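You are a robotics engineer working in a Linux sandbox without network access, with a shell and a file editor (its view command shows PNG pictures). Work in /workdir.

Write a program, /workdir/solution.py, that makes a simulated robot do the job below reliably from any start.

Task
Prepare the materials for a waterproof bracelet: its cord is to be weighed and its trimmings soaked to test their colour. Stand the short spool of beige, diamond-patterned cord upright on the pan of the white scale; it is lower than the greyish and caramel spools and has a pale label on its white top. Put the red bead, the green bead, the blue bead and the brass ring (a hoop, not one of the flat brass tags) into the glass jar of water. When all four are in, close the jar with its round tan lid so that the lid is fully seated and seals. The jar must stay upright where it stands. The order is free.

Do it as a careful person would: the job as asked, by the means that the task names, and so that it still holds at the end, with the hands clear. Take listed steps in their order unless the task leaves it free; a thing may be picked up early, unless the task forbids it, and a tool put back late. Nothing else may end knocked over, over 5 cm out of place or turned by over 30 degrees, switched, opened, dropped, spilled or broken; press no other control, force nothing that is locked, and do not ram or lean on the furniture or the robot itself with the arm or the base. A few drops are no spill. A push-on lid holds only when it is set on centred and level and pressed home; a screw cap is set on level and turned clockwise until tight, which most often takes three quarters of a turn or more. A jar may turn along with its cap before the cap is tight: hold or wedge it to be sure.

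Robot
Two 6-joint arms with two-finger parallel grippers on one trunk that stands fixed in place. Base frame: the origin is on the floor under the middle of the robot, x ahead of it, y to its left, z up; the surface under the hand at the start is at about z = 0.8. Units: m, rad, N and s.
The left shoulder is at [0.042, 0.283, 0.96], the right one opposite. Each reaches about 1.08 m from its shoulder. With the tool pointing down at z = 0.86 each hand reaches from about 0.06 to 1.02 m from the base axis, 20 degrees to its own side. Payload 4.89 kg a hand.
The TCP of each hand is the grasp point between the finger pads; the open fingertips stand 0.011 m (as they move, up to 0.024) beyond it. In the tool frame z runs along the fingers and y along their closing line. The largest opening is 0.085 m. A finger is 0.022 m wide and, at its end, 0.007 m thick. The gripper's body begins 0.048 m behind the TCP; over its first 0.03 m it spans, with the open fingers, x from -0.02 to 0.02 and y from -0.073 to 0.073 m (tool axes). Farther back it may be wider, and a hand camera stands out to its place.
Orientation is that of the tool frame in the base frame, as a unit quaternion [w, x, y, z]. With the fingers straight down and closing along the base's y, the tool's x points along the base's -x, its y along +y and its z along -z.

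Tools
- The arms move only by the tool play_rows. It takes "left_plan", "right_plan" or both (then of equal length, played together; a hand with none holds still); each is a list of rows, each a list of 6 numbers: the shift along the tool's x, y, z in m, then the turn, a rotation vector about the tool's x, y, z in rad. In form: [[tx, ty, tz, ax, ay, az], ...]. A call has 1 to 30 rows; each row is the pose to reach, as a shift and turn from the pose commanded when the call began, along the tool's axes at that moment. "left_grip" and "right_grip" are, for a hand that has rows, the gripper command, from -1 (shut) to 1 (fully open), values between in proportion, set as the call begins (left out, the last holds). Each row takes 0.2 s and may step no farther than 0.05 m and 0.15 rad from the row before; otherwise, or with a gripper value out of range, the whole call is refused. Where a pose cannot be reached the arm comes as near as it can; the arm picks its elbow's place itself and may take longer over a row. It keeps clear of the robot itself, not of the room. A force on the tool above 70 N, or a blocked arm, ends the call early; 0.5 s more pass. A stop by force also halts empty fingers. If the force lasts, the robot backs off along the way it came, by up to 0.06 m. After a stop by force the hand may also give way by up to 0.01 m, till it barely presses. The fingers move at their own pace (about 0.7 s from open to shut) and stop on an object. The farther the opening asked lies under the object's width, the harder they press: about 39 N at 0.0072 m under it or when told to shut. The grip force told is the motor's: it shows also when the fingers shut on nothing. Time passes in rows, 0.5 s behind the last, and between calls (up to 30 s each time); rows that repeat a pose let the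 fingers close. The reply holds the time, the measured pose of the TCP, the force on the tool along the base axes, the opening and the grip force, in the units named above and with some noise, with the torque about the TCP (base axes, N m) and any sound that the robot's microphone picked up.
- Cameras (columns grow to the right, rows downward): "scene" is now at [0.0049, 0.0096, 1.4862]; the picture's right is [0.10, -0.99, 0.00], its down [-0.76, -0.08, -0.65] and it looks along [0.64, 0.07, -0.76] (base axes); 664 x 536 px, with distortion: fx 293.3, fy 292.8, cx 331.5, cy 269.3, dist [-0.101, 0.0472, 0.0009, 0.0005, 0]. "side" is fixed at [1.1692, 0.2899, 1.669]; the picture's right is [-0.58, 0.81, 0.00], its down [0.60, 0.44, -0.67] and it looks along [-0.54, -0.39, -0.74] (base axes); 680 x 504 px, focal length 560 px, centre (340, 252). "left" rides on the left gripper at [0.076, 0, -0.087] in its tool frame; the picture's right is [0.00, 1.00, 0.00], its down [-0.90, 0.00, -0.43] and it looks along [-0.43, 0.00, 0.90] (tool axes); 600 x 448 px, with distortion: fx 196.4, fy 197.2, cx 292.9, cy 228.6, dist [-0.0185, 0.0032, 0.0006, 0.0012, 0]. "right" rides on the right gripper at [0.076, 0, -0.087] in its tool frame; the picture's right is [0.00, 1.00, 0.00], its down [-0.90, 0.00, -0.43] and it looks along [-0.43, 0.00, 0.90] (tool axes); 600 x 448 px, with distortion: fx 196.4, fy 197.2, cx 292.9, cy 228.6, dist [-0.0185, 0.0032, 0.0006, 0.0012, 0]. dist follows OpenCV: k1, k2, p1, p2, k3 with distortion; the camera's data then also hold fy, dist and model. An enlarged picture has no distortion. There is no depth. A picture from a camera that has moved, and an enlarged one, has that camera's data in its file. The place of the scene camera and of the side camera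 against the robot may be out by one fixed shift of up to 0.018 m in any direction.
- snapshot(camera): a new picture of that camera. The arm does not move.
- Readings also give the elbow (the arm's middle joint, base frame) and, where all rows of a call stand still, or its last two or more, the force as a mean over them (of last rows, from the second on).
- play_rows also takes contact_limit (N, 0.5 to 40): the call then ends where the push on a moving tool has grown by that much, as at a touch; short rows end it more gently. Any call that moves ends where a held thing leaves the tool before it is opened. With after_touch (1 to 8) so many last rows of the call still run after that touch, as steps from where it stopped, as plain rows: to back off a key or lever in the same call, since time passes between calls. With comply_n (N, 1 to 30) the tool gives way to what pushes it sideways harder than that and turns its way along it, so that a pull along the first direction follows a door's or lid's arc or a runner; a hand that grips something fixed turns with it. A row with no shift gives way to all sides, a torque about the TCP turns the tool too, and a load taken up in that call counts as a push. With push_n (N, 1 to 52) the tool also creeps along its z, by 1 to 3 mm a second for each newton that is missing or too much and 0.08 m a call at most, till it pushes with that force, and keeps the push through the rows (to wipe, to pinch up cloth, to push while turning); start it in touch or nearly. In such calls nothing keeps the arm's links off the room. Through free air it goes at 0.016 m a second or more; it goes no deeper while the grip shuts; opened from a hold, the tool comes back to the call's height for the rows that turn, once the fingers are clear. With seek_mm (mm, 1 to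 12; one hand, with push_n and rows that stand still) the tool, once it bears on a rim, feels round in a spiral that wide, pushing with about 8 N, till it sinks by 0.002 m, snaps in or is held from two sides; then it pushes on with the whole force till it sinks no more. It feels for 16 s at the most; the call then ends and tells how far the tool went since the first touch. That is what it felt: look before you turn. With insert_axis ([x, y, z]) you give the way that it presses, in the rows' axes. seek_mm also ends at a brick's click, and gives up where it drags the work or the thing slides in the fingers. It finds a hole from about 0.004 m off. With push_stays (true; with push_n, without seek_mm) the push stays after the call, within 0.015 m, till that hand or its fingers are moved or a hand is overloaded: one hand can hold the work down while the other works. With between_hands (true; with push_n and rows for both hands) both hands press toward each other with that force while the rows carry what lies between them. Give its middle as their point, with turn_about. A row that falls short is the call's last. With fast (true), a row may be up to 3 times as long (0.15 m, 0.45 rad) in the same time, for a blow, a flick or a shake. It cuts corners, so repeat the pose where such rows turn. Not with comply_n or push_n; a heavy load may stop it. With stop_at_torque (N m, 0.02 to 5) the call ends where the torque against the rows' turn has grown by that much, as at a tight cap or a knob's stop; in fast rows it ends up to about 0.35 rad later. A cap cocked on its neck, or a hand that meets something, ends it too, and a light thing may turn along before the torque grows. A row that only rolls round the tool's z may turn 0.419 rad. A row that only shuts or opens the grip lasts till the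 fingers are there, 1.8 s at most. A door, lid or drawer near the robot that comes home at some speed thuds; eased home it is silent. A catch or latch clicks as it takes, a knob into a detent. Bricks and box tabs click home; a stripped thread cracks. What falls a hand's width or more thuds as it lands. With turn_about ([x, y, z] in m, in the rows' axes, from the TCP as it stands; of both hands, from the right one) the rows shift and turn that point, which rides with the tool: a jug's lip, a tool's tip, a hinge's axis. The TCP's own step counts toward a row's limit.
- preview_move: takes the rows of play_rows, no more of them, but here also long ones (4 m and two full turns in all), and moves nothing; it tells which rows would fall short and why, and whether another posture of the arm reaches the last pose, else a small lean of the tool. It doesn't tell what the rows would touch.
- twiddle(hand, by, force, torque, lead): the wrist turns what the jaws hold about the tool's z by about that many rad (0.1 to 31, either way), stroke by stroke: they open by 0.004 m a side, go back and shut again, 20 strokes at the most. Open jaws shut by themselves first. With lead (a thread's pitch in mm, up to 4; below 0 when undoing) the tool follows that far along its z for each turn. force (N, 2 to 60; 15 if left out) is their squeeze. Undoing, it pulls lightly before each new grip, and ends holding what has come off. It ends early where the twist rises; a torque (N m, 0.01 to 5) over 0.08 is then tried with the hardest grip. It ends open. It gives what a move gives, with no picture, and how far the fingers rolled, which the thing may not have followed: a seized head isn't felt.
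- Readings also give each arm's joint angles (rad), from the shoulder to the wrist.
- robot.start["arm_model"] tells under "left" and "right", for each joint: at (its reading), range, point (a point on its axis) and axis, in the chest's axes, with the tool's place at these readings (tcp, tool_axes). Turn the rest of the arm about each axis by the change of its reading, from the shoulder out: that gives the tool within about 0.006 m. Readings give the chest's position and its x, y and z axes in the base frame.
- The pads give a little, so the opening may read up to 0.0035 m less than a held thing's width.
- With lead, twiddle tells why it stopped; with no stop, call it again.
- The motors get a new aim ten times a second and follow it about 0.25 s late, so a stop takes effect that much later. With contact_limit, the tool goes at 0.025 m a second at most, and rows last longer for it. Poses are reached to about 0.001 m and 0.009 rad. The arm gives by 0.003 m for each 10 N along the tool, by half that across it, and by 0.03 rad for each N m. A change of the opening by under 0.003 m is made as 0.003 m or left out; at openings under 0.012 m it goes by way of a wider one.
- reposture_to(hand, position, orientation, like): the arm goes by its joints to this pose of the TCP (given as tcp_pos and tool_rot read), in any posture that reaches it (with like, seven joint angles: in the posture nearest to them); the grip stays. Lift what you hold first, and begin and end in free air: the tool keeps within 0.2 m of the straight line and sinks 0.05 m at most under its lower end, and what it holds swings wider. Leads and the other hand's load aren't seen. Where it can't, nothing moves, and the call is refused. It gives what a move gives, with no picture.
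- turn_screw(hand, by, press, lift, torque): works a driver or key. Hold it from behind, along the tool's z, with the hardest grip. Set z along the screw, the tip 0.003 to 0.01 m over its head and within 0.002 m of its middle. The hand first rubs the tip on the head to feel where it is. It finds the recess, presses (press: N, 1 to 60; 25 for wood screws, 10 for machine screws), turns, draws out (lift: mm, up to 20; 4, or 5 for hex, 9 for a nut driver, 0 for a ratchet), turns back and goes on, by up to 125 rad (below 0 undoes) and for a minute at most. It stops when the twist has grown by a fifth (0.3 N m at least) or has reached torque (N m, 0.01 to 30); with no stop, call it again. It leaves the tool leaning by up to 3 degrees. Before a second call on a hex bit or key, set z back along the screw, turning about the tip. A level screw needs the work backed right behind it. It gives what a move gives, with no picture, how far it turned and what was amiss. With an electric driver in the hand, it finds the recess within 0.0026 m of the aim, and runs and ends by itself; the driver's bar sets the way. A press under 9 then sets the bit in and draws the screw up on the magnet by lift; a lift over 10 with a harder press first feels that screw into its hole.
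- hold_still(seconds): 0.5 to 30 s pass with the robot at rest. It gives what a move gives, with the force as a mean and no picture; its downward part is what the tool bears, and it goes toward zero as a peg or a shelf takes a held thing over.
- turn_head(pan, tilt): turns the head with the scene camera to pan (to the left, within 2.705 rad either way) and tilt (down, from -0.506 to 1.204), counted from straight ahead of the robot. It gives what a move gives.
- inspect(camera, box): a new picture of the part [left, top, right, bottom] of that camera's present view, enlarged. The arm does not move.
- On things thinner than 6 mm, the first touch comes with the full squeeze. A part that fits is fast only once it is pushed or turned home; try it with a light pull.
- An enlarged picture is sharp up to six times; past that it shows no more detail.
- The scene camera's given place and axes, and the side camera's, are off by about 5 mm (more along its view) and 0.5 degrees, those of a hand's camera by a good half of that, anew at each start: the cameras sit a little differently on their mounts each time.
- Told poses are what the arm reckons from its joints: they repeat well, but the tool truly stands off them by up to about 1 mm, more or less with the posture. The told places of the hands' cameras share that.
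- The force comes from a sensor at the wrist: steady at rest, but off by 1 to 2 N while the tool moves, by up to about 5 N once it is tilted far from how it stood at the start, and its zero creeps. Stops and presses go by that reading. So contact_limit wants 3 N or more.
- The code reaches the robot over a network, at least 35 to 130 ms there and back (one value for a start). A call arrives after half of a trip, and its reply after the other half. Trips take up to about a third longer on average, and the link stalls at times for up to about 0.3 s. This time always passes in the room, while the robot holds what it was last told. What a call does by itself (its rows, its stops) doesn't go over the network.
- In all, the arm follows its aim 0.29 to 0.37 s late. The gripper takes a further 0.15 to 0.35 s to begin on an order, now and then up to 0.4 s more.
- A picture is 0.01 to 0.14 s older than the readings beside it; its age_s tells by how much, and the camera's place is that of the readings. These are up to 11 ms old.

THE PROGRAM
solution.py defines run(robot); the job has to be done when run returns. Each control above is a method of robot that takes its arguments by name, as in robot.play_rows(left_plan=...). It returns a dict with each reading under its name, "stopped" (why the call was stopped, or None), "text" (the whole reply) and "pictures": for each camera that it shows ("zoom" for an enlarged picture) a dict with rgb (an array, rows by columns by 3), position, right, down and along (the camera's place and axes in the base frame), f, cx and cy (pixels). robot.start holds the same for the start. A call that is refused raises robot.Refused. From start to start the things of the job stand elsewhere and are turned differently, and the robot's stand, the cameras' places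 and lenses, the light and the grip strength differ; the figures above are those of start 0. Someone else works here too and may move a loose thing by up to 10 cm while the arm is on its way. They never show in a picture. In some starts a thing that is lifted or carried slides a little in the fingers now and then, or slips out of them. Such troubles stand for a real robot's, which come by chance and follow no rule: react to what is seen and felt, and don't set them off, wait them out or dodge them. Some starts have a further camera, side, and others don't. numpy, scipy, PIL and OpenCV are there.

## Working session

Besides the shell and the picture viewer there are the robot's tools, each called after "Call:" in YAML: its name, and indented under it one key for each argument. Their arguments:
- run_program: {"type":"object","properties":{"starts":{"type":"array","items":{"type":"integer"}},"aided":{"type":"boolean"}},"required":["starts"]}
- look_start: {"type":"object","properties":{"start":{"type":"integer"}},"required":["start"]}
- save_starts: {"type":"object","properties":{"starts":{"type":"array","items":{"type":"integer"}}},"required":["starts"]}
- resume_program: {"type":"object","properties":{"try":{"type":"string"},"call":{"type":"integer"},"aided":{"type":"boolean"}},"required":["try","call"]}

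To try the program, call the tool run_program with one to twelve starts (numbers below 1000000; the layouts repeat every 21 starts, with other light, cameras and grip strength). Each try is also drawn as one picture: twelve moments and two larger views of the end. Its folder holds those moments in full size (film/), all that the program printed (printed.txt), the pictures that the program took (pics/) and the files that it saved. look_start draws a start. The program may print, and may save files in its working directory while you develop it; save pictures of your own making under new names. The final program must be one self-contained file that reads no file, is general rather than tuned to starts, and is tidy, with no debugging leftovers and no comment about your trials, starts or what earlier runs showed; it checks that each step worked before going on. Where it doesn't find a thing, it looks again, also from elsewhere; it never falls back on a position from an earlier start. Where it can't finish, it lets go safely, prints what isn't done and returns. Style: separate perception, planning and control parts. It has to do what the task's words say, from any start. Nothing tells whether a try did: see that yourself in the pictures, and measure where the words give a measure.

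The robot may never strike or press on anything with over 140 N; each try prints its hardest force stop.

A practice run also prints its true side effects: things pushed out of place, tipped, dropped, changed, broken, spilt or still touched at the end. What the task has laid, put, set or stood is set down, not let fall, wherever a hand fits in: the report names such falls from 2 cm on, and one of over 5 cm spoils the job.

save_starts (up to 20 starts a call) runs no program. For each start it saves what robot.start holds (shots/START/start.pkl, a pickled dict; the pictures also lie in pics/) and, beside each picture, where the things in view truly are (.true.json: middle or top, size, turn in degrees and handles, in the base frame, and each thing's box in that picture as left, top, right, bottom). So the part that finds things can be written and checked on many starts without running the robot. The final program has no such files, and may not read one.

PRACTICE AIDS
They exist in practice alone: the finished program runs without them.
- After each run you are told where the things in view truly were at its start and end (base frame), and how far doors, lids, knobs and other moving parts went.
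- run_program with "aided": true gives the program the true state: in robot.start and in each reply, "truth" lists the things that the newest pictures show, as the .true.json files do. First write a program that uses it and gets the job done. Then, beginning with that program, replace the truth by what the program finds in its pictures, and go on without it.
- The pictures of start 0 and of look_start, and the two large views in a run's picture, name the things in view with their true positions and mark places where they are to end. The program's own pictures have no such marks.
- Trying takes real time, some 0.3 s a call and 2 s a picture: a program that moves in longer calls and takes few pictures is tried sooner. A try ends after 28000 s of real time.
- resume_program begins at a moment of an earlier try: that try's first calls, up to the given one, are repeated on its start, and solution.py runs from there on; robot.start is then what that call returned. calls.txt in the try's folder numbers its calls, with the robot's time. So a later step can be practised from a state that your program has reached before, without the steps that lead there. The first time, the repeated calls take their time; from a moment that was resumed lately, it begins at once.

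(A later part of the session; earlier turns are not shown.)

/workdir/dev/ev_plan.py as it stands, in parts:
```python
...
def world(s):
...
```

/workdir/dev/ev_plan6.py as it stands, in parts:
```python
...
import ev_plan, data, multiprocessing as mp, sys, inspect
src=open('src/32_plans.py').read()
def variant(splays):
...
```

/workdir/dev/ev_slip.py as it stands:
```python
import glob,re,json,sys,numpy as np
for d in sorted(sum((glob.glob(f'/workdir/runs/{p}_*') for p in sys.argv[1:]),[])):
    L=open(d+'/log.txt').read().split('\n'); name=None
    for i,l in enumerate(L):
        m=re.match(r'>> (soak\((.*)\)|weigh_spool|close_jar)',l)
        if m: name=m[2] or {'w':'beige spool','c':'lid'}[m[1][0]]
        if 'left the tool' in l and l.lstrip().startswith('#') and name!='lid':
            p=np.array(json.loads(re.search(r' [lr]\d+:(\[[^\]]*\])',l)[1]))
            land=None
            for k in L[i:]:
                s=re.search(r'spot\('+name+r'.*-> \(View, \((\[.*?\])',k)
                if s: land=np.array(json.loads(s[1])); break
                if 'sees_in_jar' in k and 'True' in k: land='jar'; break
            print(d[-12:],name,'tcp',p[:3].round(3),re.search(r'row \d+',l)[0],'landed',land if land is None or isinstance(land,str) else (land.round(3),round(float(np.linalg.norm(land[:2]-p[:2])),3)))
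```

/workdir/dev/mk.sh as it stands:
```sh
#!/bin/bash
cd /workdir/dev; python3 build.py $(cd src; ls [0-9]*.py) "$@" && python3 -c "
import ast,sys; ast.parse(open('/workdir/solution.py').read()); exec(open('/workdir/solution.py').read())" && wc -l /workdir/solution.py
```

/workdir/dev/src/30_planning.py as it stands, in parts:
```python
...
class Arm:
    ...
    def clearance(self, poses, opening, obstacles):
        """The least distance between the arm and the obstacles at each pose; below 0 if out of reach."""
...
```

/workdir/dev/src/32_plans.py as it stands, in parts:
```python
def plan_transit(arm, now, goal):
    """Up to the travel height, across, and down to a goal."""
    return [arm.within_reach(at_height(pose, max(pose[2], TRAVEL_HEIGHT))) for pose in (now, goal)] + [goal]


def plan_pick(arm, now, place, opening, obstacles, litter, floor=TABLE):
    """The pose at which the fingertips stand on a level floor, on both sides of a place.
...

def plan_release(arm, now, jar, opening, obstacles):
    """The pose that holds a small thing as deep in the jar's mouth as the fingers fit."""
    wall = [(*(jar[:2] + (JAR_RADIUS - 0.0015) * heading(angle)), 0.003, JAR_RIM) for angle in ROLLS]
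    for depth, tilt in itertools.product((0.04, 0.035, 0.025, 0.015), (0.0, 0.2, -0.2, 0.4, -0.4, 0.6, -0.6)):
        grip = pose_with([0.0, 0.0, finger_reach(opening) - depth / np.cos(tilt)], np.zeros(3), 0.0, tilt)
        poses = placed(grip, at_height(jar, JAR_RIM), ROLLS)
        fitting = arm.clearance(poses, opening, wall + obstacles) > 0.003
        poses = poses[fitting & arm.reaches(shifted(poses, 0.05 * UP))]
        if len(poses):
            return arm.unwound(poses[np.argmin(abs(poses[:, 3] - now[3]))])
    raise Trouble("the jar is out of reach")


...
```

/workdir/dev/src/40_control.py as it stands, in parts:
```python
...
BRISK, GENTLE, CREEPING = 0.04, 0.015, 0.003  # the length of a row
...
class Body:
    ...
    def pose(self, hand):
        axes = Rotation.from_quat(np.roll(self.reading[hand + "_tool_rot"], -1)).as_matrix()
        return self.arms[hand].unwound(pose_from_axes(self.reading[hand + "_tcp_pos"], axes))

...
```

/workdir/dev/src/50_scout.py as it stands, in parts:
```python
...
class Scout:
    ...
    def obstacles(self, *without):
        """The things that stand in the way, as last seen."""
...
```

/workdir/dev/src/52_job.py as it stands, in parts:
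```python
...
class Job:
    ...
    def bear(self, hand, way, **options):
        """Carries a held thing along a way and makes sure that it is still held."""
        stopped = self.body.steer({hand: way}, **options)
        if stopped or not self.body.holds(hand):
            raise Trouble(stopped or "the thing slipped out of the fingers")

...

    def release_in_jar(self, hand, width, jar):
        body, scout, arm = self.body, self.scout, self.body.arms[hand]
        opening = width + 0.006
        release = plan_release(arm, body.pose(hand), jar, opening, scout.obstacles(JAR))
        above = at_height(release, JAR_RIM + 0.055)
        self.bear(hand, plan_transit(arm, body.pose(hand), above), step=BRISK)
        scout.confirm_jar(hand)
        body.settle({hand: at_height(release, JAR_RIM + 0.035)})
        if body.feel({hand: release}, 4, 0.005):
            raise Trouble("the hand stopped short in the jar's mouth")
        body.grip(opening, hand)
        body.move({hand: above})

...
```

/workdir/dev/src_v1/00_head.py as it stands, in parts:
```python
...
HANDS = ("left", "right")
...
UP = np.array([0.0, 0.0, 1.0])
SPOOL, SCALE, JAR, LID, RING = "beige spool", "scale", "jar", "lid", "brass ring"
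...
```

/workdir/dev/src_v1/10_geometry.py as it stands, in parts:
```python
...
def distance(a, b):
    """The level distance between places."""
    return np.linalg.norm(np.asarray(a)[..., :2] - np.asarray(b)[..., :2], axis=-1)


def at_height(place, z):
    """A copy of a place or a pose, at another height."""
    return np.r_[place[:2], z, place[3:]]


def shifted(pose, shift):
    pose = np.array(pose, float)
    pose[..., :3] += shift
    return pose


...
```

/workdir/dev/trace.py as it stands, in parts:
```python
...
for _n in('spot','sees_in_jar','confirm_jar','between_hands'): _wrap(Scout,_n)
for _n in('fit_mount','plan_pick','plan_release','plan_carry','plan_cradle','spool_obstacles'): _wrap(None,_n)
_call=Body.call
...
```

```bash
cd /workdir/dev/src; python3 - <<'E'
p='32_plans.py'; s=open(p).read()
s=s.replace('''def plan_release(arm,''','''def plan_low_leg(arm, now, goal, opening, obstacles):
    """The start and the end of the part of the straight way to a goal that is free just above the table."""
    line = np.array([shifted(now, share * at_height(goal - now[:3], 0.0) + 0.04 * UP)
                     for share in np.linspace(0, 1, 30)])
    free = np.minimum.accumulate(arm.clearance(line, opening, obstacles)) > 0.012
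    return line[0], line[max(free.sum() - 1, 0)]


def plan_release(arm,''')
open(p,'w').write(s)
p='52_job.py'; s=open(p).read()
s=s.replace('''        self.bear(hand, plan_transit(arm, body.pose(hand), above), step=BRISK)
''','''        lifted, beside = plan_low_leg(arm, body.pose(hand), jar, opening, scout.obstacles())
        self.bear(hand, lifted)
        self.bear(hand, beside, contact_limit=5)
        self.bear(hand, plan_transit(arm, beside, above), step=BRISK)
''')
s=s.replace('''    def release_in_jar(self, hand, width, jar):
''','''    def release_in_jar(self, hand, width, jar):
        """Carries a small thing low, so that it cannot fall far, lifts it over the rim and lets it go inside."""
''')
open(p,'w').write(s)
E
cd ..; sed -i "s/'plan_release',/'plan_release','plan_low_leg',/" trace.py; ./mk.sh /workdir/dev/trace.py; sed -n 1,40p ev_plan.py
```

```text
1503 /workdir/solution.py
from data import *
rng=np.random.default_rng(0)
def world(s):
    d,T=load(s)
    g=lambda n:np.array(T[n].get('centre',T[n].get('top')))
    pan=g('scale pan'); off=pan[:2]-[.878,-.325]
    sp=[(.778,.168,.047,.92),(.797,.313,.055,.92),(.993,.216,.052,.92),(1.065,.048,.051,.92),(1.115,.157,.05,.92),(.9,.34,.06,.92)]
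    sc=[(.845+x,-.325+y,.058,.846) for x in(-.075,0,.075) for y in(-.043,.043)]
    fix=[(x+off[0],y+off[1],r,t) for x,y,r,t in sp+sc]
    P={n:at_height(g(n),.8) for n in(SP,JAR,RING,'red bead','green bead','blue bead')}
    P['lid']=np.r_[pan[:2]+[-.278,.095],.8]; P['pan']=pan
    return {h:Arm(h,d) for h in HANDS},P,fix,np.radians(T[SP]['yaw'])
def jitter(p,r,obs):
    for _ in range(1000):
        q=p+np.r_[heading(rng.uniform(0,7))*rng.uniform(.03,.1),0]
        if all(distance(q,o[:2])>r+o[2]+.01 for o in obs): return q
    return p
if __name__=='__main__':
  for s in range(21):
    arms,P,fix,yaw=world(s); jar=(*P[JAR][:2],.05,.914); lid=(*P['lid'][:2],.05,.825)
    goals=[P['pan']]+[P['pan']+np.r_[.015*heading(bearing(a.base-P['pan'])),0] for a in arms.values()]
    t=time.time(); c=plan_carry(arms,P[SP],yaw,goals,fix+[jar,lid]); t=time.time()-t
    o=f'{s:2d} '+('NONE' if c is None else f"{c.hand[0]} tilt {np.hypot(*c.grip[4:]):.2f} az {np.degrees(c.angles[[0,-1]]).round()} zmax {c.route[:,2].max():.3f} bend {c.route[20,:2].round(2)} off {distance(c.route[-1],P['pan']):.3f}")+f' {t:.1f}s'
    t=time.time()
    try: cr,ro,w=plan_cradle(arms,P['lid'],P[JAR],fix); o+=f' | lid {cr} {np.degrees(w[[0,-1]]).round()}'
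    except Trouble as e: o+=' | lid NONE'
    o+=f' {time.time()-t:.1f}s |'
    for n in(RING,'red bead','green bead','blue bead'):
        h=min(HANDS,key=lambda h:distance(P[n],arms[h].base)); w=.0294 if n==RING else .02
        try:
            p=plan_pick(arms[h],np.zeros(6),P[n],w+.013,fix+[jar,lid],[]); r=plan_release(arms[h],p,P[JAR],w+.006,fix)
            o+=f' {h[0]}{np.hypot(*p[4:]):.1f}/{np.hypot(*r[4:]):.1f}@{(JAR_RIM-place_of([0,0,finger_reach(w+.006)],r)[2])*1e3:.0f}'
        except Trouble as e: o+=f' {e}'
    print(o)
```

```bash
cd /workdir/dev; cat > ev_leg.py <<'E'
from ev_plan import *
for s in range(21):
    arms,P,fix,yaw=world(s); jar=(*P[JAR][:2],.05,.914); lid=(*P['lid'][:2],.05,.825); o=f'{s:2d}'
    for n in(RING,'red bead','green bead','blue bead'):
        h=min(HANDS,key=lambda h:distance(P[n],arms[h].base)); w=.0294 if n==RING else .02
        p=plan_pick(arms[h],np.zeros(6),P[n],w+.013,fix+[jar,lid],[])
        a,b=plan_low_leg(arms[h],p,P[JAR],w+.006,fix+[jar,lid])
        o+=f'  {distance(a,b):.2f}+{distance(b,P[JAR]):.2f}'
    print(o)
E
python3 ev_leg.py
```

```text
 0  0.22+0.08  0.22+0.12  0.30+0.11  0.14+0.08
 1  0.23+0.09  0.26+0.28  0.00+0.49  0.11+0.09
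 2  0.09+0.12  0.22+0.14  0.05+0.13  0.14+0.13
 3  0.24+0.09  0.00+0.31  0.39+0.13  0.31+0.10
 4  0.16+0.10  0.27+0.10  0.46+0.12  0.26+0.12
 5  0.13+0.09  0.21+0.13  0.19+0.14  0.13+0.09
 6  0.09+0.09  0.16+0.09  0.25+0.13  0.08+0.08
 7  0.07+0.13  0.22+0.10  0.38+0.12  0.18+0.09
 8  0.16+0.12  0.35+0.13  0.33+0.13  0.12+0.13
 9  0.24+0.13  0.23+0.10  0.11+0.09  0.02+0.11
10  0.24+0.13  0.15+0.10  0.08+0.09  0.07+0.08
11  0.05+0.13  0.09+0.09  0.24+0.11  0.06+0.10
12  0.29+0.09  0.01+0.10  0.00+0.38  0.20+0.09
13  0.27+0.08  0.27+0.09  0.27+0.10  0.07+0.09
14  0.01+0.12  0.14+0.10  0.20+0.12  0.19+0.13
15  0.19+0.08  0.19+0.10  0.13+0.11  0.11+0.09
16  0.32+0.08  0.31+0.12  0.23+0.32  0.18+0.11
17  0.10+0.08  0.15+0.12  0.05+0.11  0.22+0.08
18  0.16+0.13  0.01+0.12  0.02+0.11  0.13+0.08
19  0.05+0.09  0.07+0.12  0.16+0.13  0.05+0.09
20  0.13+0.09  0.20+0.12  0.24+0.09  0.12+0.11
```

Call:
run_program:
  starts: [154,156,157,158,160,162,163,164,165,166,167,176]

```text
start 154: the program ran to its end; ended at 539 s after 273 calls; force stops 0; side effects: none; picture: runs/030_start154/film.png
truly, at the start (base frame, m): beige diamond cord spool middle [0.94, 0.165, 0.843], turned 79.0 degrees; scale pan top [0.878, -0.225, 0.844], turned -90.0 degrees; red bead middle [0.501, 0.212, 0.808], turned -127.0 degrees; glass storage jar middle [0.772, 0.05, 0.857], turned -69.0 degrees; green bead middle [0.487, 0.463, 0.808], turned -41.0 degrees; blue bead middle [0.533, 0.171, 0.808], turned -165.0 degrees; brass lead ring middle [0.596, -0.043, 0.802], turned -125.0 degrees; lid middle [0.6, -0.13, 0.813], turned -90.0 degrees; pink camouflage cord spool middle [0.778, 0.268, 0.859], turned -63.0 degrees
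truly, at the end (base frame, m): beige diamond cord spool middle [0.882, -0.225, 0.887], turned 59.0 degrees; scale pan top [0.878, -0.225, 0.844], turned -90.0 degrees; red bead middle [0.768, 0.026, 0.815], turned -42.0 degrees; glass storage jar middle [0.772, 0.05, 0.857], turned -69.0 degrees; green bead middle [0.741, 0.055, 0.813], turned -44.0 degrees; blue bead middle [0.772, 0.05, 0.813], turned -152.0 degrees; brass lead ring middle [0.771, 0.048, 0.807], turned -126.0 degrees; sealer's switch middle [0.782, -0.504, 0.858], slid to 0.0 (shut 0.0, open 0.016); press lever middle [0.88, -0.755, 1.07], turned to -0.0 degrees (shut 0.0, open 72.0)
truly, parts that move: sealer's switch slides from 0 (shut) to 16 (open) mm: 0 at the start, 0 to 0 on the way, 0 at the end; press lever turns from 0 (shut) to 72 (open) degrees: -0 at the start, -0 to -0 on the way, -0 at the end; scale's ON key slides from 0 (shut) to 4 (open) mm: -0 at the start, -0 to -0 on the way, -0 at the end; scale's ZERO key slides from 0 (shut) to 4 (open) mm: -0 at the start, -0 to -0 on the way, -0 at the end; scale's gram and metre key slides from 0 (shut) to 4 (open) mm: -0 at the start, -0 to -0 on the way, -0 at the end; scale pan slides from -2 (shut) to 8 (open) mm: -0 at the start, -0 to 0.4 on the way, 0.4 at the end; sealer's wire guard turns from 0 (shut) to 105 (open) degrees: -0 at the start, -0 to -0 on the way, -0 at the end; jig's thumb screw turns from 0 (shut) to 90 (open) degrees: 0 at the start, 0 to 0 on the way, 0 at the end
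green bead in the jar: stopped in row 19 (left hand): the held thing left the tool; the commanded pose is now the measured one
All done.

start 156: the program ran to its end; ended at 497 s after 241 calls; force stops 0; side effects: none; picture: runs/030_start156/film.png
truly, at the start (base frame, m): beige diamond cord spool middle [0.871, 0.209, 0.843], turned -81.0 degrees; scale pan top [0.829, -0.225, 0.844], turned -90.0 degrees; red bead middle [0.425, 0.321, 0.808], turned 91.0 degrees; glass storage jar middle [0.672, 0.098, 0.857], turned -92.0 degrees; green bead middle [0.482, 0.171, 0.808], turned -179.0 degrees; blue bead middle [0.584, 0.193, 0.808], turned 128.0 degrees; brass lead ring middle [0.491, -0.222, 0.802], turned -16.0 degrees; lid middle [0.55, -0.13, 0.813], turned -90.0 degrees; pink camouflage cord spool middle [0.728, 0.268, 0.859], turned -63.0 degrees
truly, at the end (base frame, m): beige diamond cord spool middle [0.831, -0.224, 0.887], turned -160.0 degrees; scale pan top [0.829, -0.225, 0.844], turned -90.0 degrees; red bead middle [0.684, 0.132, 0.815], turned 58.0 degrees; glass storage jar middle [0.672, 0.098, 0.857], turned -92.0 degrees; green bead middle [0.685, 0.075, 0.815], turned 84.0 degrees; blue bead middle [0.699, 0.122, 0.813], turned -171.0 degrees; brass lead ring middle [0.672, 0.097, 0.807], turned -18.0 degrees; press lever middle [0.83, -0.755, 1.07], turned to -0.0 degrees (shut 0.0, open 72.0); sealer's switch middle [0.732, -0.504, 0.858], slid to 0.0 (shut 0.0, open 0.016); press ram middle [0.795, -0.72, 0.93], slid to 0.0 (shut -0.001, open 0.024); sealer's wire guard middle [0.798, -0.475, 0.882], turned to -0.0 degrees (shut 0.0, open 105.0); white cord spool middle [0.747, 0.416, 0.856],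 turned -90.0 degrees
truly, parts that move: press lever turns from 0 (shut) to 72 (open) degrees: -0 at the start, -0 to -0 on the way, -0 at the end; sealer's switch slides from 0 (shut) to 16 (open) mm: 0 at the start, 0 to 0 on the way, 0 at the end; press ram slides from -1 (shut) to 24 (open) mm: 0 at the start, 0 to 0 on the way, 0 at the end; sealer's wire guard turns from 0 (shut) to 105 (open) degrees: -0 at the start, -0 to -0 on the way, -0 at the end; scale's ON key slides from 0 (shut) to 4 (open) mm: -0 at the start, -0 to -0 on the way, -0 at the end; scale's ZERO key slides from 0 (shut) to 4 (open) mm: -0 at the start, -0 to -0 on the way, -0 at the end; scale's gram and metre key slides from 0 (shut) to 4 (open) mm: -0 at the start, -0 to -0 on the way, -0 at the end; scale pan slides from -2 (shut) to 8 (open) mm: -0 at the start, -0 to 0.4 on the way, 0.4 at the end
All done.

start 157: the program ran to its end; ended at 494 s after 246 calls; force stops 0; side effects: none; picture: runs/030_start157/film.png
truly, at the start (base frame, m): beige diamond cord spool middle [0.822, 0.093, 0.843], turned -174.0 degrees; scale pan top [0.778, -0.275, 0.844], turned -90.0 degrees; red bead middle [0.337, -0.001, 0.808], turned 14.0 degrees; glass storage jar middle [0.527, 0.16, 0.857], turned -130.0 degrees; green bead middle [0.371, 0.227, 0.808], turned -168.0 degrees; blue bead middle [0.373, 0.155, 0.808], turned -106.0 degrees; brass lead ring middle [0.345, -0.156, 0.802], turned -83.0 degrees; lid middle [0.5, -0.18, 0.813], turned -90.0 degrees; scale's ON key middle [0.663, -0.285, 0.838], slid to -0.0 (shut 0.0, open 0.004); pink camouflage cord spool middle [0.678, 0.218, 0.859], turned -63.0 degrees; scale's ZERO key middle [0.663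, -0.313, 0.838], slid to -0.0 (shut 0.0, open 0.004); scale's gram and metre key middle [0.663, -0.341, 0.838], slid to -0.0 (shut 0.0, open 0.004); white cord spool middle [0.697, 0.366, 0.856], turned -90.0 degrees; scale pan middle [0.778, -0.275, 0.841], slid to -0.0 (shut -0.002, open 0.008)
truly, at the end (base frame, m): beige diamond cord spool middle [0.784, -0.275, 0.887], turned -173.0 degrees; scale pan top [0.778, -0.275, 0.844], turned -90.0 degrees; red bead middle [0.552, 0.184, 0.813], turned 151.0 degrees; glass storage jar middle [0.527, 0.16, 0.857], turned -130.0 degrees; green bead middle [0.527, 0.137, 0.815], turned 88.0 degrees; blue bead middle [0.56, 0.165, 0.815], turned 120.0 degrees; brass lead ring middle [0.527, 0.159, 0.807], turned -82.0 degrees; sealer's switch middle [0.682, -0.554, 0.858], slid to 0.0 (shut 0.0, open 0.016); press lever middle [0.78, -0.805, 1.07], turned to -0.0 degrees (shut 0.0, open 72.0); sealer's wire guard middle [0.747, -0.525, 0.882], turned to -0.0 degrees (shut 0.0, open 105.0); press ram middle [0.745, -0.77, 0.93], slid to 0.0 (shut -0.001, open 0.024); white cord spool middle [0.697, 0.366, 0.856], turned -90.0 degrees; scale's gram and metre key middle [0.663, -0.341, 0.838], slid to -0.0 (shut 0.0, open 0.004)
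truly, parts that move: scale's ON key slides from 0 (shut) to 4 (open) mm: -0 at the start, -0 to -0 on the way, -0 at the end; scale's ZERO key slides from 0 (shut) to 4 (open) mm: -0 at the start, -0 to -0 on the way, -0 at the end; scale's gram and metre key slides from 0 (shut) to 4 (open) mm: -0 at the start, -0 to -0 on the way, -0 at the end; scale pan slides from -2 (shut) to 8 (open) mm: -0 at the start, -0 to 0.6 on the way, 0.4 at the end; sealer's switch slides from 0 (shut) to 16 (open) mm: 0 at the start, 0 to 0 on the way, 0 at the end; press lever turns from 0 (shut) to 72 (open) degrees: -0 at the start, -0 to -0 on the way, -0 at the end; sealer's wire guard turns from 0 (shut) to 105 (open) degrees: -0 at the start, -0 to -0 on the way, -0 at the end; press ram slides from -1 (shut) to 24 (open) mm: 0 at the start, 0 to 0 on the way, 0 at the end
All done.

start 158: the program ran to its end; ended at 512 s after 258 calls; force stops 0; side effects: none; picture: runs/030_start158/film.png
truly, at the start (base frame, m): beige diamond cord spool middle [0.871, 0.209, 0.843], turned -81.0 degrees; scale pan top [0.828, -0.225, 0.844], turned -90.0 degrees; red bead middle [0.433, 0.063, 0.808], turned -151.0 degrees; glass storage jar middle [0.609, 0.113, 0.857], turned -70.0 degrees; green bead middle [0.381, 0.368, 0.808], turned -81.0 degrees; blue bead middle [0.587, -0.051, 0.808], turned -107.0 degrees; brass lead ring middle [0.637, -0.061, 0.802], turned 146.0 degrees; lid middle [0.55, -0.13, 0.813], turned -90.0 degrees; scale's ON key middle [0.713, -0.235, 0.838], slid to -0.0 (shut 0.0, open 0.004); scale's ZERO key middle [0.713, -0.263, 0.838], slid to -0.0 (shut 0.0, open 0.004); scale's gram and metre key middle [0.713, -0.291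, 0.838], slid to -0.0 (shut 0.0, open 0.004); pink camouflage cord spool middle [0.728, 0.268, 0.859], turned -63.0 degrees; cord scale middle [0.795, -0.225, 0.815], turned -90.0 degrees
truly, at the end (base frame, m): beige diamond cord spool middle [0.832, -0.223, 0.887], turned -160.0 degrees; scale pan top [0.828, -0.225, 0.844], turned -90.0 degrees; red bead middle [0.587, 0.093, 0.815], turned -90.0 degrees; glass storage jar middle [0.609, 0.113, 0.857], turned -70.0 degrees; green bead middle [0.603, 0.147, 0.815], turned 108.0 degrees; blue bead middle [0.624, 0.137, 0.815], turned 116.0 degrees; brass lead ring middle [0.61, 0.11, 0.807], turned 147.0 degrees; press lever middle [0.83, -0.755, 1.07], turned to -0.0 degrees (shut 0.0, open 72.0); sealer's switch middle [0.732, -0.504, 0.858], slid to 0.0 (shut 0.0, open 0.016); press ram middle [0.795, -0.72, 0.93], slid to 0.0 (shut -0.001, open 0.024); white cord spool middle [0.747, 0.416, 0.856], turned -90.0 degrees; sealer's wire guard middle [0.797, -0.475, 0.882], turned to -0.0 degrees (shut 0.0, open 105.0)
truly, parts that move: scale's ON key slides from 0 (shut) to 4 (open) mm: -0 at the start, -0 to -0 on the way, -0 at the end; scale's ZERO key slides from 0 (shut) to 4 (open) mm: -0 at the start, -0 to -0 on the way, -0 at the end; scale's gram and metre key slides from 0 (shut) to 4 (open) mm: -0 at the start, -0 to -0 on the way, -0 at the end; press lever turns from 0 (shut) to 72 (open) degrees: -0 at the start, -0 to -0 on the way, -0 at the end; sealer's switch slides from 0 (shut) to 16 (open) mm: 0 at the start, 0 to 0 on the way, 0 at the end; press ram slides from -1 (shut) to 24 (open) mm: 0 at the start, 0 to 0 on the way, 0 at the end; sealer's wire guard turns from 0 (shut) to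 105 (open) degrees: -0 at the start, -0 to -0 on the way, -0 at the end; scale pan slides from -2 (shut) to 8 (open) mm: -0 at the start, -0 to 0.4 on the way, 0.4 at the end
All done.

start 160: the program ran to its end; ended at 557 s after 267 calls; force stops 0; side effects: none; picture: runs/030_start160/film.png
truly, at the start (base frame, m): beige diamond cord spool middle [0.921, 0.109, 0.843], turned -81.0 degrees; scale pan top [0.879, -0.325, 0.844], turned -90.0 degrees; red bead middle [0.493, 0.092, 0.808], turned 162.0 degrees; glass storage jar middle [0.821, -0.051, 0.857], turned -147.0 degrees; green bead middle [0.533, 0.181, 0.808], turned 69.0 degrees; blue bead middle [0.688, 0.034, 0.808], turned -163.0 degrees; brass lead ring middle [0.479, -0.125, 0.802], turned -168.0 degrees; lid middle [0.6, -0.23, 0.813], turned -90.0 degrees; scale's ON key middle [0.763, -0.335, 0.838], slid to -0.0 (shut 0.0, open 0.004); scale's ZERO key middle [0.763, -0.363, 0.838], slid to -0.0 (shut 0.0, open 0.004); scale's gram and metre key middle [0.763, -0.391, 0.838], slid to -0.0 (shut 0.0, open 0.004)
truly, at the end (base frame, m): beige diamond cord spool middle [0.881, -0.329, 0.887], turned -81.0 degrees; scale pan top [0.879, -0.325, 0.844], turned -90.0 degrees; red bead middle [0.817, -0.03, 0.815], turned -99.0 degrees; glass storage jar middle [0.821, -0.051, 0.857], turned -147.0 degrees; green bead middle [0.842, -0.027, 0.815], turned 64.0 degrees; blue bead middle [0.818, -0.051, 0.815], turned -103.0 degrees; brass lead ring middle [0.82, -0.052, 0.807], turned -167.0 degrees; sealer's switch middle [0.782, -0.604, 0.858], slid to 0.0 (shut 0.0, open 0.016)
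truly, parts that move: scale's ON key slides from 0 (shut) to 4 (open) mm: -0 at the start, -0 to -0 on the way, -0 at the end; scale's ZERO key slides from 0 (shut) to 4 (open) mm: -0 at the start, -0 to -0 on the way, -0 at the end; scale's gram and metre key slides from 0 (shut) to 4 (open) mm: -0 at the start, -0 to -0 on the way, -0 at the end; sealer's switch slides from 0 (shut) to 16 (open) mm: 0 at the start, 0 to 0 on the way, 0 at the end; scale pan slides from -2 (shut) to 8 (open) mm: -0 at the start, -0 to 0.4 on the way, 0.4 at the end; sealer's wire guard turns from 0 (shut) to 105 (open) degrees: -0 at the start, -0 to -0 on the way, -0 at the end; jig's thumb screw turns from 0 (shut) to 90 (open) degrees: 0 at the start, 0 to 0 on the way, 0 at the end; jig's sliding post slides from 0 (shut) to 80 (open) mm: 0 at the start, 0 to 0 on the way, 0 at the end
red bead in the jar: the red bead is no longer where it was
All done.

start 162: the program ran to its end; ended at 487 s after 249 calls; force stops 0; side effects: none; picture: runs/030_start162/film.png
truly, at the start (base frame, m): beige diamond cord spool middle [0.876, 0.049, 0.843], turned 70.0 degrees; scale pan top [0.828, -0.325, 0.844], turned -90.0 degrees; red bead middle [0.428, 0.095, 0.808], turned 124.0 degrees; glass storage jar middle [0.675, -0.042, 0.857], turned 19.0 degrees; green bead middle [0.523, 0.148, 0.808], turned 52.0 degrees; blue bead middle [0.497, -0.145, 0.808], turned -140.0 degrees; brass lead ring middle [0.406, -0.09, 0.802], turned 17.0 degrees; lid middle [0.55, -0.23, 0.813], turned -90.0 degrees; scale's ON key middle [0.713, -0.335, 0.838], slid to -0.0 (shut 0.0, open 0.004); scale's ZERO key middle [0.713, -0.363, 0.838], slid to -0.0 (shut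 0.0, open 0.004); scale's gram and metre key middle [0.713, -0.391, 0.838], slid to -0.0 (shut 0.0, open 0.004); pink camouflage cord spool middle [0.728, 0.168, 0.859], turned -63.0 degrees; scale pan middle [0.828, -0.325, 0.841], slid to -0.0 (shut -0.002, open 0.008); cord scale middle [0.795, -0.325, 0.815], turned -90.0 degrees; white cord spool middle [0.747, 0.316, 0.856], turned -90.0 degrees; pink camouflage cord end middle [0.784, 0.172, 0.804]
truly, at the end (base frame, m): beige diamond cord spool middle [0.831, -0.326, 0.887], turned 69.0 degrees; scale pan top [0.828, -0.325, 0.844], turned -90.0 degrees; red bead middle [0.674, -0.074, 0.813], turned -80.0 degrees; glass storage jar middle [0.675, -0.042, 0.857], turned 19.0 degrees; green bead middle [0.646, -0.026, 0.815], turned 49.0 degrees; blue bead middle [0.682, -0.008, 0.813], turned -116.0 degrees; brass lead ring middle [0.674, -0.042, 0.807], turned -1.0 degrees; sealer's switch middle [0.732, -0.604, 0.858], slid to 0.0 (shut 0.0, open 0.016); sealer's wire guard middle [0.797, -0.575, 0.882], turned to -0.0 degrees (shut 0.0, open 105.0); scale's gram and metre key middle [0.713, -0.391, 0.838], slid to -0.0 (shut 0.0, open 0.004)
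truly, parts that move: scale's ON key slides from 0 (shut) to 4 (open) mm: -0 at the start, -0 to -0 on the way, -0 at the end; scale's ZERO key slides from 0 (shut) to 4 (open) mm: -0 at the start, -0 to -0 on the way, -0 at the end; scale's gram and metre key slides from 0 (shut) to 4 (open) mm: -0 at the start, -0 to -0 on the way, -0 at the end; scale pan slides from -2 (shut) to 8 (open) mm: -0 at the start, -0 to 0.5 on the way, 0.4 at the end; sealer's switch slides from 0 (shut) to 16 (open) mm: 0 at the start, 0 to 0 on the way, 0 at the end; sealer's wire guard turns from 0 (shut) to 105 (open) degrees: -0 at the start, -0 to -0 on the way, -0 at the end; jig's thumb screw turns from 0 (shut) to 90 (open) degrees: 0 at the start, 0 to 0 on the way, 0 at the end; jig's sliding post slides from 0 (shut) to 80 (open) mm: 0 at the start, 0 to 0 on the way, 0 at the end
All done.

start 163: the program ran to its end; ended at 550 s after 260 calls; force stops 0; side effects: none; picture: runs/030_start163/film.png
truly, at the start (base frame, m): beige diamond cord spool middle [0.869, 0.127, 0.843], turned 90.0 degrees; scale pan top [0.829, -0.275, 0.844], turned -90.0 degrees; red bead middle [0.542, 0.231, 0.808], turned 148.0 degrees; glass storage jar middle [0.808, -0.103, 0.857], turned -8.0 degrees; green bead middle [0.534, 0.373, 0.808], turned -43.0 degrees; blue bead middle [0.612, 0.108, 0.808], turned 37.0 degrees; brass lead ring middle [0.414, 0.003, 0.802], turned 152.0 degrees; lid middle [0.55, -0.18, 0.813], turned -90.0 degrees; pink camouflage cord spool middle [0.728, 0.218, 0.859], turned -63.0 degrees
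truly, at the end (base frame, m): beige diamond cord spool middle [0.828, -0.272, 0.887], turned 93.0 degrees; scale pan top [0.828, -0.275, 0.844], turned -90.0 degrees; red bead middle [0.805, -0.132, 0.813], turned 77.0 degrees; glass storage jar middle [0.808, -0.103, 0.857], turned -8.0 degrees; green bead middle [0.806, -0.069, 0.813], turned 66.0 degrees; blue bead middle [0.835, -0.094, 0.815], turned 110.0 degrees; brass lead ring middle [0.808, -0.108, 0.807], turned -117.0 degrees; sealer's switch middle [0.732, -0.554, 0.858], slid to 0.0 (shut 0.0, open 0.016); press lever middle [0.83, -0.805, 1.07], turned to -0.0 degrees (shut 0.0, open 72.0); sealer's wire guard middle [0.798, -0.525, 0.882], turned to -0.0 degrees (shut 0.0, open 105.0); press ram middle [0.795, -0.77, 0.93], slid to 0.0 (shut -0.001, open 0.024)
truly, parts that move: sealer's switch slides from 0 (shut) to 16 (open) mm: 0 at the start, 0 to 0 on the way, 0 at the end; press lever turns from 0 (shut) to 72 (open) degrees: -0 at the start, -0 to -0 on the way, -0 at the end; sealer's wire guard turns from 0 (shut) to 105 (open) degrees: -0 at the start, -0 to -0 on the way, -0 at the end; press ram slides from -1 (shut) to 24 (open) mm: 0 at the start, 0 to 0 on the way, 0 at the end; scale's ON key slides from 0 (shut) to 4 (open) mm: -0 at the start, -0 to -0 on the way, -0 at the end; scale's ZERO key slides from 0 (shut) to 4 (open) mm: -0 at the start, -0 to -0 on the way, -0 at the end; scale's gram and metre key slides from 0 (shut) to 4 (open) mm: -0 at the start, -0 to -0 on the way, -0 at the end; scale pan slides from -2 (shut) to 8 (open) mm: -0 at the start, -0 to 0.4 on the way, 0.4 at the end
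All done.

start 164: the program ran to its end; ended at 492 s after 253 calls; force stops 0; side effects: none; picture: runs/030_start164/film.png
truly, at the start (base frame, m): beige diamond cord spool middle [0.975, 0.005, 0.843], turned 48.0 degrees; scale pan top [0.928, -0.375, 0.844], turned -90.0 degrees; red bead middle [0.661, 0.119, 0.808], turned -54.0 degrees; glass storage jar middle [0.781, -0.12, 0.857], turned 116.0 degrees; green bead middle [0.679, 0.007, 0.808], turned -35.0 degrees; blue bead middle [0.485, -0.082, 0.808], turned 12.0 degrees; brass lead ring middle [0.602, -0.1, 0.802], turned 133.0 degrees; lid middle [0.65, -0.28, 0.813], turned -90.0 degrees
truly, at the end (base frame, m): beige diamond cord spool middle [0.927, -0.373, 0.887], turned 48.0 degrees; scale pan top [0.928, -0.375, 0.844], turned -90.0 degrees; red bead middle [0.762, -0.14, 0.813], turned -96.0 degrees; glass storage jar middle [0.781, -0.12, 0.857], turned 116.0 degrees; green bead middle [0.781, -0.147, 0.813], turned 47.0 degrees; blue bead middle [0.776, -0.118, 0.815], turned 143.0 degrees; brass lead ring middle [0.779, -0.121, 0.807], turned 129.0 degrees
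truly, parts that move: scale's ON key slides from 0 (shut) to 4 (open) mm: -0 at the start, -0 to -0 on the way, -0 at the end; scale's ZERO key slides from 0 (shut) to 4 (open) mm: -0 at the start, -0 to -0 on the way, -0 at the end; scale's gram and metre key slides from 0 (shut) to 4 (open) mm: -0 at the start, -0 to -0 on the way, -0 at the end; scale pan slides from -2 (shut) to 8 (open) mm: -0 at the start, -0 to 0.4 on the way, 0.4 at the end; sealer's wire guard turns from 0 (shut) to 105 (open) degrees: -0 at the start, -0 to -0 on the way, -0 at the end; sealer's switch slides from 0 (shut) to 16 (open) mm: 0 at the start, 0 to 0 on the way, 0 at the end; jig's thumb screw turns from 0 (shut) to 90 (open) degrees: 0 at the start, 0 to 0 on the way, 0 at the end; jig's sliding post slides from 0 (shut) to 80 (open) mm: 0 at the start, 0 to 0 on the way, 0 at the end
All done.

start 165: the program ran to its end; ended at 497 s after 266 calls; force stops 0; side effects: none; picture: runs/030_start165/film.png
truly, at the start (base frame, m): beige diamond cord spool middle [0.88, 0.017, 0.843], turned 72.0 degrees; scale pan top [0.828, -0.375, 0.844], turned -90.0 degrees; red bead middle [0.493, -0.153, 0.808], turned 89.0 degrees; glass storage jar middle [0.492, -0.027, 0.857], turned 78.0 degrees; green bead middle [0.613, -0.041, 0.808], turned -120.0 degrees; blue bead middle [0.704, -0.01, 0.808], turned -66.0 degrees; brass lead ring middle [0.413, -0.306, 0.802], turned 123.0 degrees; pink camouflage cord spool middle [0.728, 0.118, 0.859], turned -63.0 degrees; lid middle [0.55, -0.28, 0.813], turned -90.0 degrees
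truly, at the end (base frame, m): beige diamond cord spool middle [0.83, -0.376, 0.887], turned 73.0 degrees; scale pan top [0.828, -0.375, 0.844], turned -90.0 degrees; red bead middle [0.519, -0.048, 0.813], turned 119.0 degrees; glass storage jar middle [0.492, -0.027, 0.857], turned 78.0 degrees; green bead middle [0.478, -0.01, 0.813], turned -176.0 degrees; blue bead middle [0.46, -0.032, 0.815], turned -104.0 degrees; brass lead ring middle [0.492, -0.029, 0.807], turned 124.0 degrees; sealer's switch middle [0.732, -0.654, 0.858], slid to 0.0 (shut 0.0, open 0.016); scale's gram and metre key middle [0.713, -0.441, 0.838], slid to -0.0 (shut 0.0, open 0.004); sealer's wire guard middle [0.797, -0.625, 0.882], turned to -0.0 degrees (shut 0.0, open 105.0); scale's ZERO key middle [0.713, -0.413, 0.838], slid to -0.0 (shut 0.0, open 0.004); scale's ON key middle [0.713, -0.385, 0.838], slid to -0.0 (shut 0.0, open 0.004)
truly, parts that move: sealer's switch slides from 0 (shut) to 16 (open) mm: 0 at the start, 0 to 0 on the way, 0 at the end; scale's gram and metre key slides from 0 (shut) to 4 (open) mm: -0 at the start, -0 to -0 on the way, -0 at the end; sealer's wire guard turns from 0 (shut) to 105 (open) degrees: -0 at the start, -0 to -0 on the way, -0 at the end; scale's ZERO key slides from 0 (shut) to 4 (open) mm: -0 at the start, -0 to -0 on the way, -0 at the end; scale's ON key slides from 0 (shut) to 4 (open) mm: -0 at the start, -0 to -0 on the way, -0 at the end; scale pan slides from -2 (shut) to 8 (open) mm: -0 at the start, -0 to 0.5 on the way, 0.4 at the end; jig's thumb screw turns from 0 (shut) to 90 (open) degrees: 0 at the start, 0 to 0 on the way, 0 at the end; jig's sliding post slides from 0 (shut) to 80 (open) mm: 0 at the start, 0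 to 0 on the way, 0 at the end
blue bead in the jar: stopped in row 3 (right hand): the held thing left the tool; the commanded pose is now the measured one
All done.

start 166: the program ran to its end; ended at 485 s after 258 calls; force stops 0; side effects: none; picture: runs/030_start166/film.png
truly, at the start (base frame, m): beige diamond cord spool middle [0.921, 0.109, 0.843], turned -81.0 degrees; scale pan top [0.878, -0.325, 0.844], turned -90.0 degrees; red bead middle [0.57, 0.13, 0.808], turned -90.0 degrees; glass storage jar middle [0.65, -0.05, 0.857], turned -90.0 degrees; green bead middle [0.59, 0.23, 0.808], turned -90.0 degrees; blue bead middle [0.53, 0.03, 0.808], turned -90.0 degrees; brass lead ring middle [0.52, -0.11, 0.802], turned -90.0 degrees; lid middle [0.6, -0.23, 0.813], turned -90.0 degrees
truly, at the end (base frame, m): beige diamond cord spool middle [0.882, -0.325, 0.887], turned -81.0 degrees; scale pan top [0.878, -0.325, 0.844], turned -90.0 degrees; red bead middle [0.667, -0.019, 0.815], turned -112.0 degrees; glass storage jar middle [0.65, -0.05, 0.857], turned -90.0 degrees; green bead middle [0.682, -0.041, 0.815], turned 46.0 degrees; blue bead middle [0.652, -0.046, 0.815], turned -89.0 degrees; brass lead ring middle [0.65, -0.049, 0.807], turned -93.0 degrees; sealer's switch middle [0.782, -0.604, 0.858], slid to 0.0 (shut 0.0, open 0.016)
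truly, parts that move: sealer's switch slides from 0 (shut) to 16 (open) mm: 0 at the start, 0 to 0 on the way, 0 at the end; scale's ON key slides from 0 (shut) to 4 (open) mm: -0 at the start, -0 to -0 on the way, -0 at the end; scale's ZERO key slides from 0 (shut) to 4 (open) mm: -0 at the start, -0 to -0 on the way, -0 at the end; scale's gram and metre key slides from 0 (shut) to 4 (open) mm: -0 at the start, -0 to -0 on the way, -0 at the end; scale pan slides from -2 (shut) to 8 (open) mm: -0 at the start, -0 to 0.5 on the way, 0.4 at the end; sealer's wire guard turns from 0 (shut) to 105 (open) degrees: -0 at the start, -0 to -0 on the way, -0 at the end; jig's thumb screw turns from 0 (shut) to 90 (open) degrees: 0 at the start, 0 to 0 on the way, 0 at the end; jig's sliding post slides from 0 (shut) to 80 (open) mm: 0 at the start, 0 to 0 on the way, 0 at the end
All done.

start 167: the program ran to its end; ended at 549 s after 274 calls; force stops 0; side effects: none; picture: runs/030_start167/film.png
truly, at the start (base frame, m): beige diamond cord spool middle [0.942, 0.123, 0.843], turned -98.0 degrees; scale pan top [0.878, -0.275, 0.844], turned -90.0 degrees; red bead middle [0.565, 0.248, 0.808], turned 132.0 degrees; glass storage jar middle [0.751, -0.01, 0.857], turned 37.0 degrees; green bead middle [0.454, 0.141, 0.808], turned 89.0 degrees; blue bead middle [0.626, 0.189, 0.808], turned 77.0 degrees; brass lead ring middle [0.546, -0.086, 0.802], turned 137.0 degrees; pink camouflage cord spool middle [0.778, 0.218, 0.859], turned -63.0 degrees; lid middle [0.6, -0.18, 0.813], turned -90.0 degrees; white cord spool middle [0.797, 0.366, 0.856], turned -90.0 degrees; scale's ON key middle [0.763, -0.285, 0.838], slid to -0.0 (shut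 0.0, open 0.004); scale's ZERO key middle [0.763, -0.313, 0.838], slid to -0.0 (shut 0.0, open 0.004); scale's gram and metre key middle [0.763, -0.341, 0.838], slid to -0.0 (shut 0.0, open 0.004); pink camouflage cord end middle [0.834, 0.222, 0.804]
truly, at the end (base frame, m): beige diamond cord spool middle [0.88, -0.274, 0.887], turned -97.0 degrees; scale pan top [0.878, -0.275, 0.844], turned -90.0 degrees; red bead middle [0.735, 0.014, 0.813], turned -10.0 degrees; glass storage jar middle [0.751, -0.01, 0.857], turned 37.0 degrees; green bead middle [0.756, 0.026, 0.813], turned 28.0 degrees; blue bead middle [0.716, -0.004, 0.813], turned 71.0 degrees; brass lead ring middle [0.752, -0.01, 0.807], turned 136.0 degrees; sealer's switch middle [0.782, -0.554, 0.858], slid to 0.0 (shut 0.0, open 0.016)
truly, parts that move: scale's ON key slides from 0 (shut) to 4 (open) mm: -0 at the start, -0 to -0 on the way, -0 at the end; scale's ZERO key slides from 0 (shut) to 4 (open) mm: -0 at the start, -0 to -0 on the way, -0 at the end; scale's gram and metre key slides from 0 (shut) to 4 (open) mm: -0 at the start, -0 to -0 on the way, -0 at the end; sealer's switch slides from 0 (shut) to 16 (open) mm: 0 at the start, 0 to 0 on the way, 0 at the end; scale pan slides from -2 (shut) to 8 (open) mm: -0 at the start, -0 to 0.4 on the way, 0.4 at the end; sealer's wire guard turns from 0 (shut) to 105 (open) degrees: -0 at the start, -0 to -0 on the way, -0 at the end; jig's thumb screw turns from 0 (shut) to 90 (open) degrees: 0 at the start, 0 to 0 on the way, 0 at the end; jig's sliding post slides from 0 (shut) to 80 (open) mm: 0 at the start, 0 to 0 on the way, 0 at the end
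blue bead in the jar: the fingers did not close on it
All done.

start 176: the program ran to its end; ended at 512 s after 250 calls; force stops 0; side effects: none; picture: runs/030_start176/film.png
truly, at the start (base frame, m): beige diamond cord spool middle [0.869, 0.179, 0.845], turned -77.0 degrees; scale pan top [0.829, -0.225, 0.844], turned -90.0 degrees; red bead middle [0.476, 0.471, 0.808], turned 127.0 degrees; glass storage jar middle [0.584, -0.001, 0.857], turned -93.0 degrees; green bead middle [0.554, 0.459, 0.808], turned 151.0 degrees; blue bead middle [0.504, 0.229, 0.808], turned -113.0 degrees; brass lead ring middle [0.419, 0.225, 0.802], turned -104.0 degrees; lid middle [0.55, -0.13, 0.813], turned -90.0 degrees; scale's ON key middle [0.713, -0.235, 0.838], slid to -0.0 (shut 0.0, open 0.004); scale's ZERO key middle [0.713, -0.263, 0.838], slid to -0.0 (shut 0.0, open 0.004); scale's gram and metre key middle [0.713, -0.291, 0.838], slid to -0.0 (shut 0.0, open 0.004); cord scale middle [0.795, -0.225, 0.815], turned -90.0 degrees; pink camouflage cord spool middle [0.728, 0.268, 0.859], turned -63.0 degrees; scale pan middle [0.829, -0.225, 0.841], slid to -0.0 (shut -0.002, open 0.008); white cord spool middle [0.747, 0.416, 0.856], turned -90.0 degrees
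truly, at the end (base frame, m): beige diamond cord spool middle [0.832, -0.227, 0.887], turned -67.0 degrees; scale pan top [0.828, -0.225, 0.844], turned -90.0 degrees; red bead middle [0.569, -0.034, 0.815], turned 174.0 degrees; glass storage jar middle [0.584, 0.0, 0.857], turned -93.0 degrees; green bead middle [0.588, -0.001, 0.815], turned -171.0 degrees; blue bead middle [0.611, -0.024, 0.815], turned 92.0 degrees; brass lead ring middle [0.585, 0.0, 0.807], turned -104.0 degrees; press lever middle [0.83, -0.755, 1.07], turned to -0.0 degrees (shut 0.0, open 72.0); sealer's switch middle [0.732, -0.504, 0.858], slid to 0.0 (shut 0.0, open 0.016); press ram middle [0.795, -0.72, 0.93], slid to 0.0 (shut -0.001, open 0.024); sealer's wire guard middle [0.798, -0.475, 0.882], turned to -0.0 degrees (shut 0.0, open 105.0); white cord spool middle [0.747, 0.416, 0.856], turned -90.0 degrees
truly, parts that move: scale's ON key slides from 0 (shut) to 4 (open) mm: -0 at the start, -0 to -0 on the way, -0 at the end; scale's ZERO key slides from 0 (shut) to 4 (open) mm: -0 at the start, -0 to -0 on the way, -0 at the end; scale's gram and metre key slides from 0 (shut) to 4 (open) mm: -0 at the start, -0 to -0 on the way, -0 at the end; scale pan slides from -2 (shut) to 8 (open) mm: -0 at the start, -0 to 0.4 on the way, 0.4 at the end; press lever turns from 0 (shut) to 72 (open) degrees: -0 at the start, -0 to -0 on the way, -0 at the end; sealer's switch slides from 0 (shut) to 16 (open) mm: 0 at the start, 0 to 0 on the way, 0 at the end; press ram slides from -1 (shut) to 24 (open) mm: 0 at the start, 0 to 0 on the way, 0 at the end; sealer's wire guard turns from 0 (shut) to 105 (open) degrees: -0 at the start, -0 to -0 on the way, -0 at the end
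All done.
```

```bash
cd /workdir; for d in runs/030_*; do echo "$d snaps=$(grep -c 'heard:.*snap' $d/log.txt) thuds=$(grep -c 'heard:.*thud' $d/log.txt) proud: $(grep 'touch_lid() ->' $d/log.txt | sed 's/.*, //;s/)//' | tr '\n' ' ') $(grep -i 'hardest' $d/printed.txt)"; done; for d in runs/030_start154 runs/030_start165; do n=$(grep -n "left the tool" $d/log.txt | head -1 | cut -d: -f1); sed -n "$((n-4)),$((n+1))p" $d/log.txt | cut -c1-200; done; python3 dev/ev_slip.py 030; grep -h "drag_lid" runs/029_start161/log.txt
```

```text
runs/030_start154 snaps=1 thuds=0 proud: 0.0001 -0.0011  
runs/030_start156 snaps=1 thuds=0 proud: 0.0007 -0.0006  
runs/030_start157 snaps=1 thuds=0 proud: 0.0004 0.0004  
runs/030_start158 snaps=1 thuds=0 proud: 0.0004 0.0003  
runs/030_start160 snaps=1 thuds=0 proud: -0.0008 -0.0019  
runs/030_start162 snaps=1 thuds=0 proud: -0.0014 -0.0014  
runs/030_start163 snaps=1 thuds=0 proud: -0.0000 0.0001  
runs/030_start164 snaps=1 thuds=0 proud: -0.0011 -0.0010  
runs/030_start165 snaps=1 thuds=0 proud: -0.0011 -0.0010  
runs/030_start166 snaps=1 thuds=0 proud: -0.0010 -0.0010  
runs/030_start167 snaps=1 thuds=0 proud: 0.0003 0.0003  
runs/030_start176 snaps=1 thuds=0 proud: -0.0004 -0.0003  
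      #145 t=283.8 play left_grip=-0.74 l5:[0.4869,0.4628,0.8253,0.0,-0.004,-0.002] F[0.4,0.6,0.7] w0.0195 
   plan_release([0.4869, 0.4628, 0.8253, 0.0, -0.004, -0.002], [0.7719, 0.0498, 0.8], 0.0260) -> [0.7719, 0.0498, 0.903, 0.0, 0.0, 0.0]
   plan_low_leg([0.4869, 0.4628, 0.8253, 0.0, -0.004, -0.002], [0.7719, 0.0498, 0.8], 0.0260) -> ([0.4869, 0.4628, 0.8653, 0.0, -0.004, -0.002], [0.7031, 0.1495, 0.8653, 0.0, -0.004, -0.002])
      #146 t=285.6 play  l5:[0.4868,0.4628,0.8651,0.0,-0.004,-0.002] F[0.8,0.5,-0.2] w0.0195 
      #147 t=296.4 play contact_limit=5.00 l21:[0.6327,0.2536,0.8652,-0.0,-0.004,0.0] F[0.5,0.7,0.1] w0.0109 stopped in row 19 (left hand): the held thing left the tool; the commanded pose is now the 
!! soak: stopped in row 19 (left hand): the held thing left the tool; the commanded pose is now the measured one
      #170 t=317.7 play right_grip=-0.74 r5:[0.7035,-0.0103,0.8253,0.3477,0.0007,-0.0039] F[0.6,0.0,-0.5] w0.0196 
   plan_release([0.7035, -0.0103, 0.8253, 0.3477, 0.0007, -0.0039], [0.4917, -0.0268, 0.8], 0.0260) -> [0.4917, -0.0268, 0.903, 0.3491, 0.0, 0.0]
   plan_low_leg([0.7035, -0.0103, 0.8253, 0.3477, 0.0007, -0.0039], [0.4917, -0.0268, 0.8], 0.0260) -> ([0.7035, -0.0103, 0.8653, 0.3477, 0.0007, -0.0039], [0.5794, -0.02, 0.8653, 0.3477, 0.0007, -0.0
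      #171 t=319.4 play  r5:[0.7034,-0.0105,0.8651,0.3477,0.0007,-0.0039] F[0.6,0.6,-0.4] w0.0196 
      #172 t=321.0 play contact_limit=5.00 r11:[0.6769,-0.012,0.8653,0.3497,0.0023,-0.0016] F[1.4,-0.4,-0.1] w0.0108 stopped in row 3 (right hand): the held thing left the tool; the commanded pose is 
!! soak: stopped in row 3 (right hand): the held thing left the tool; the commanded pose is now the measured one
030_start154 green bead tcp [0.633 0.254 0.865] row 19 landed (array([0.663, 0.218, 0.8  ]), 0.046)
030_start165 blue bead tcp [ 0.677 -0.012  0.865] row 3 landed (array([0.811, 0.059, 0.8  ]), 0.152)
```

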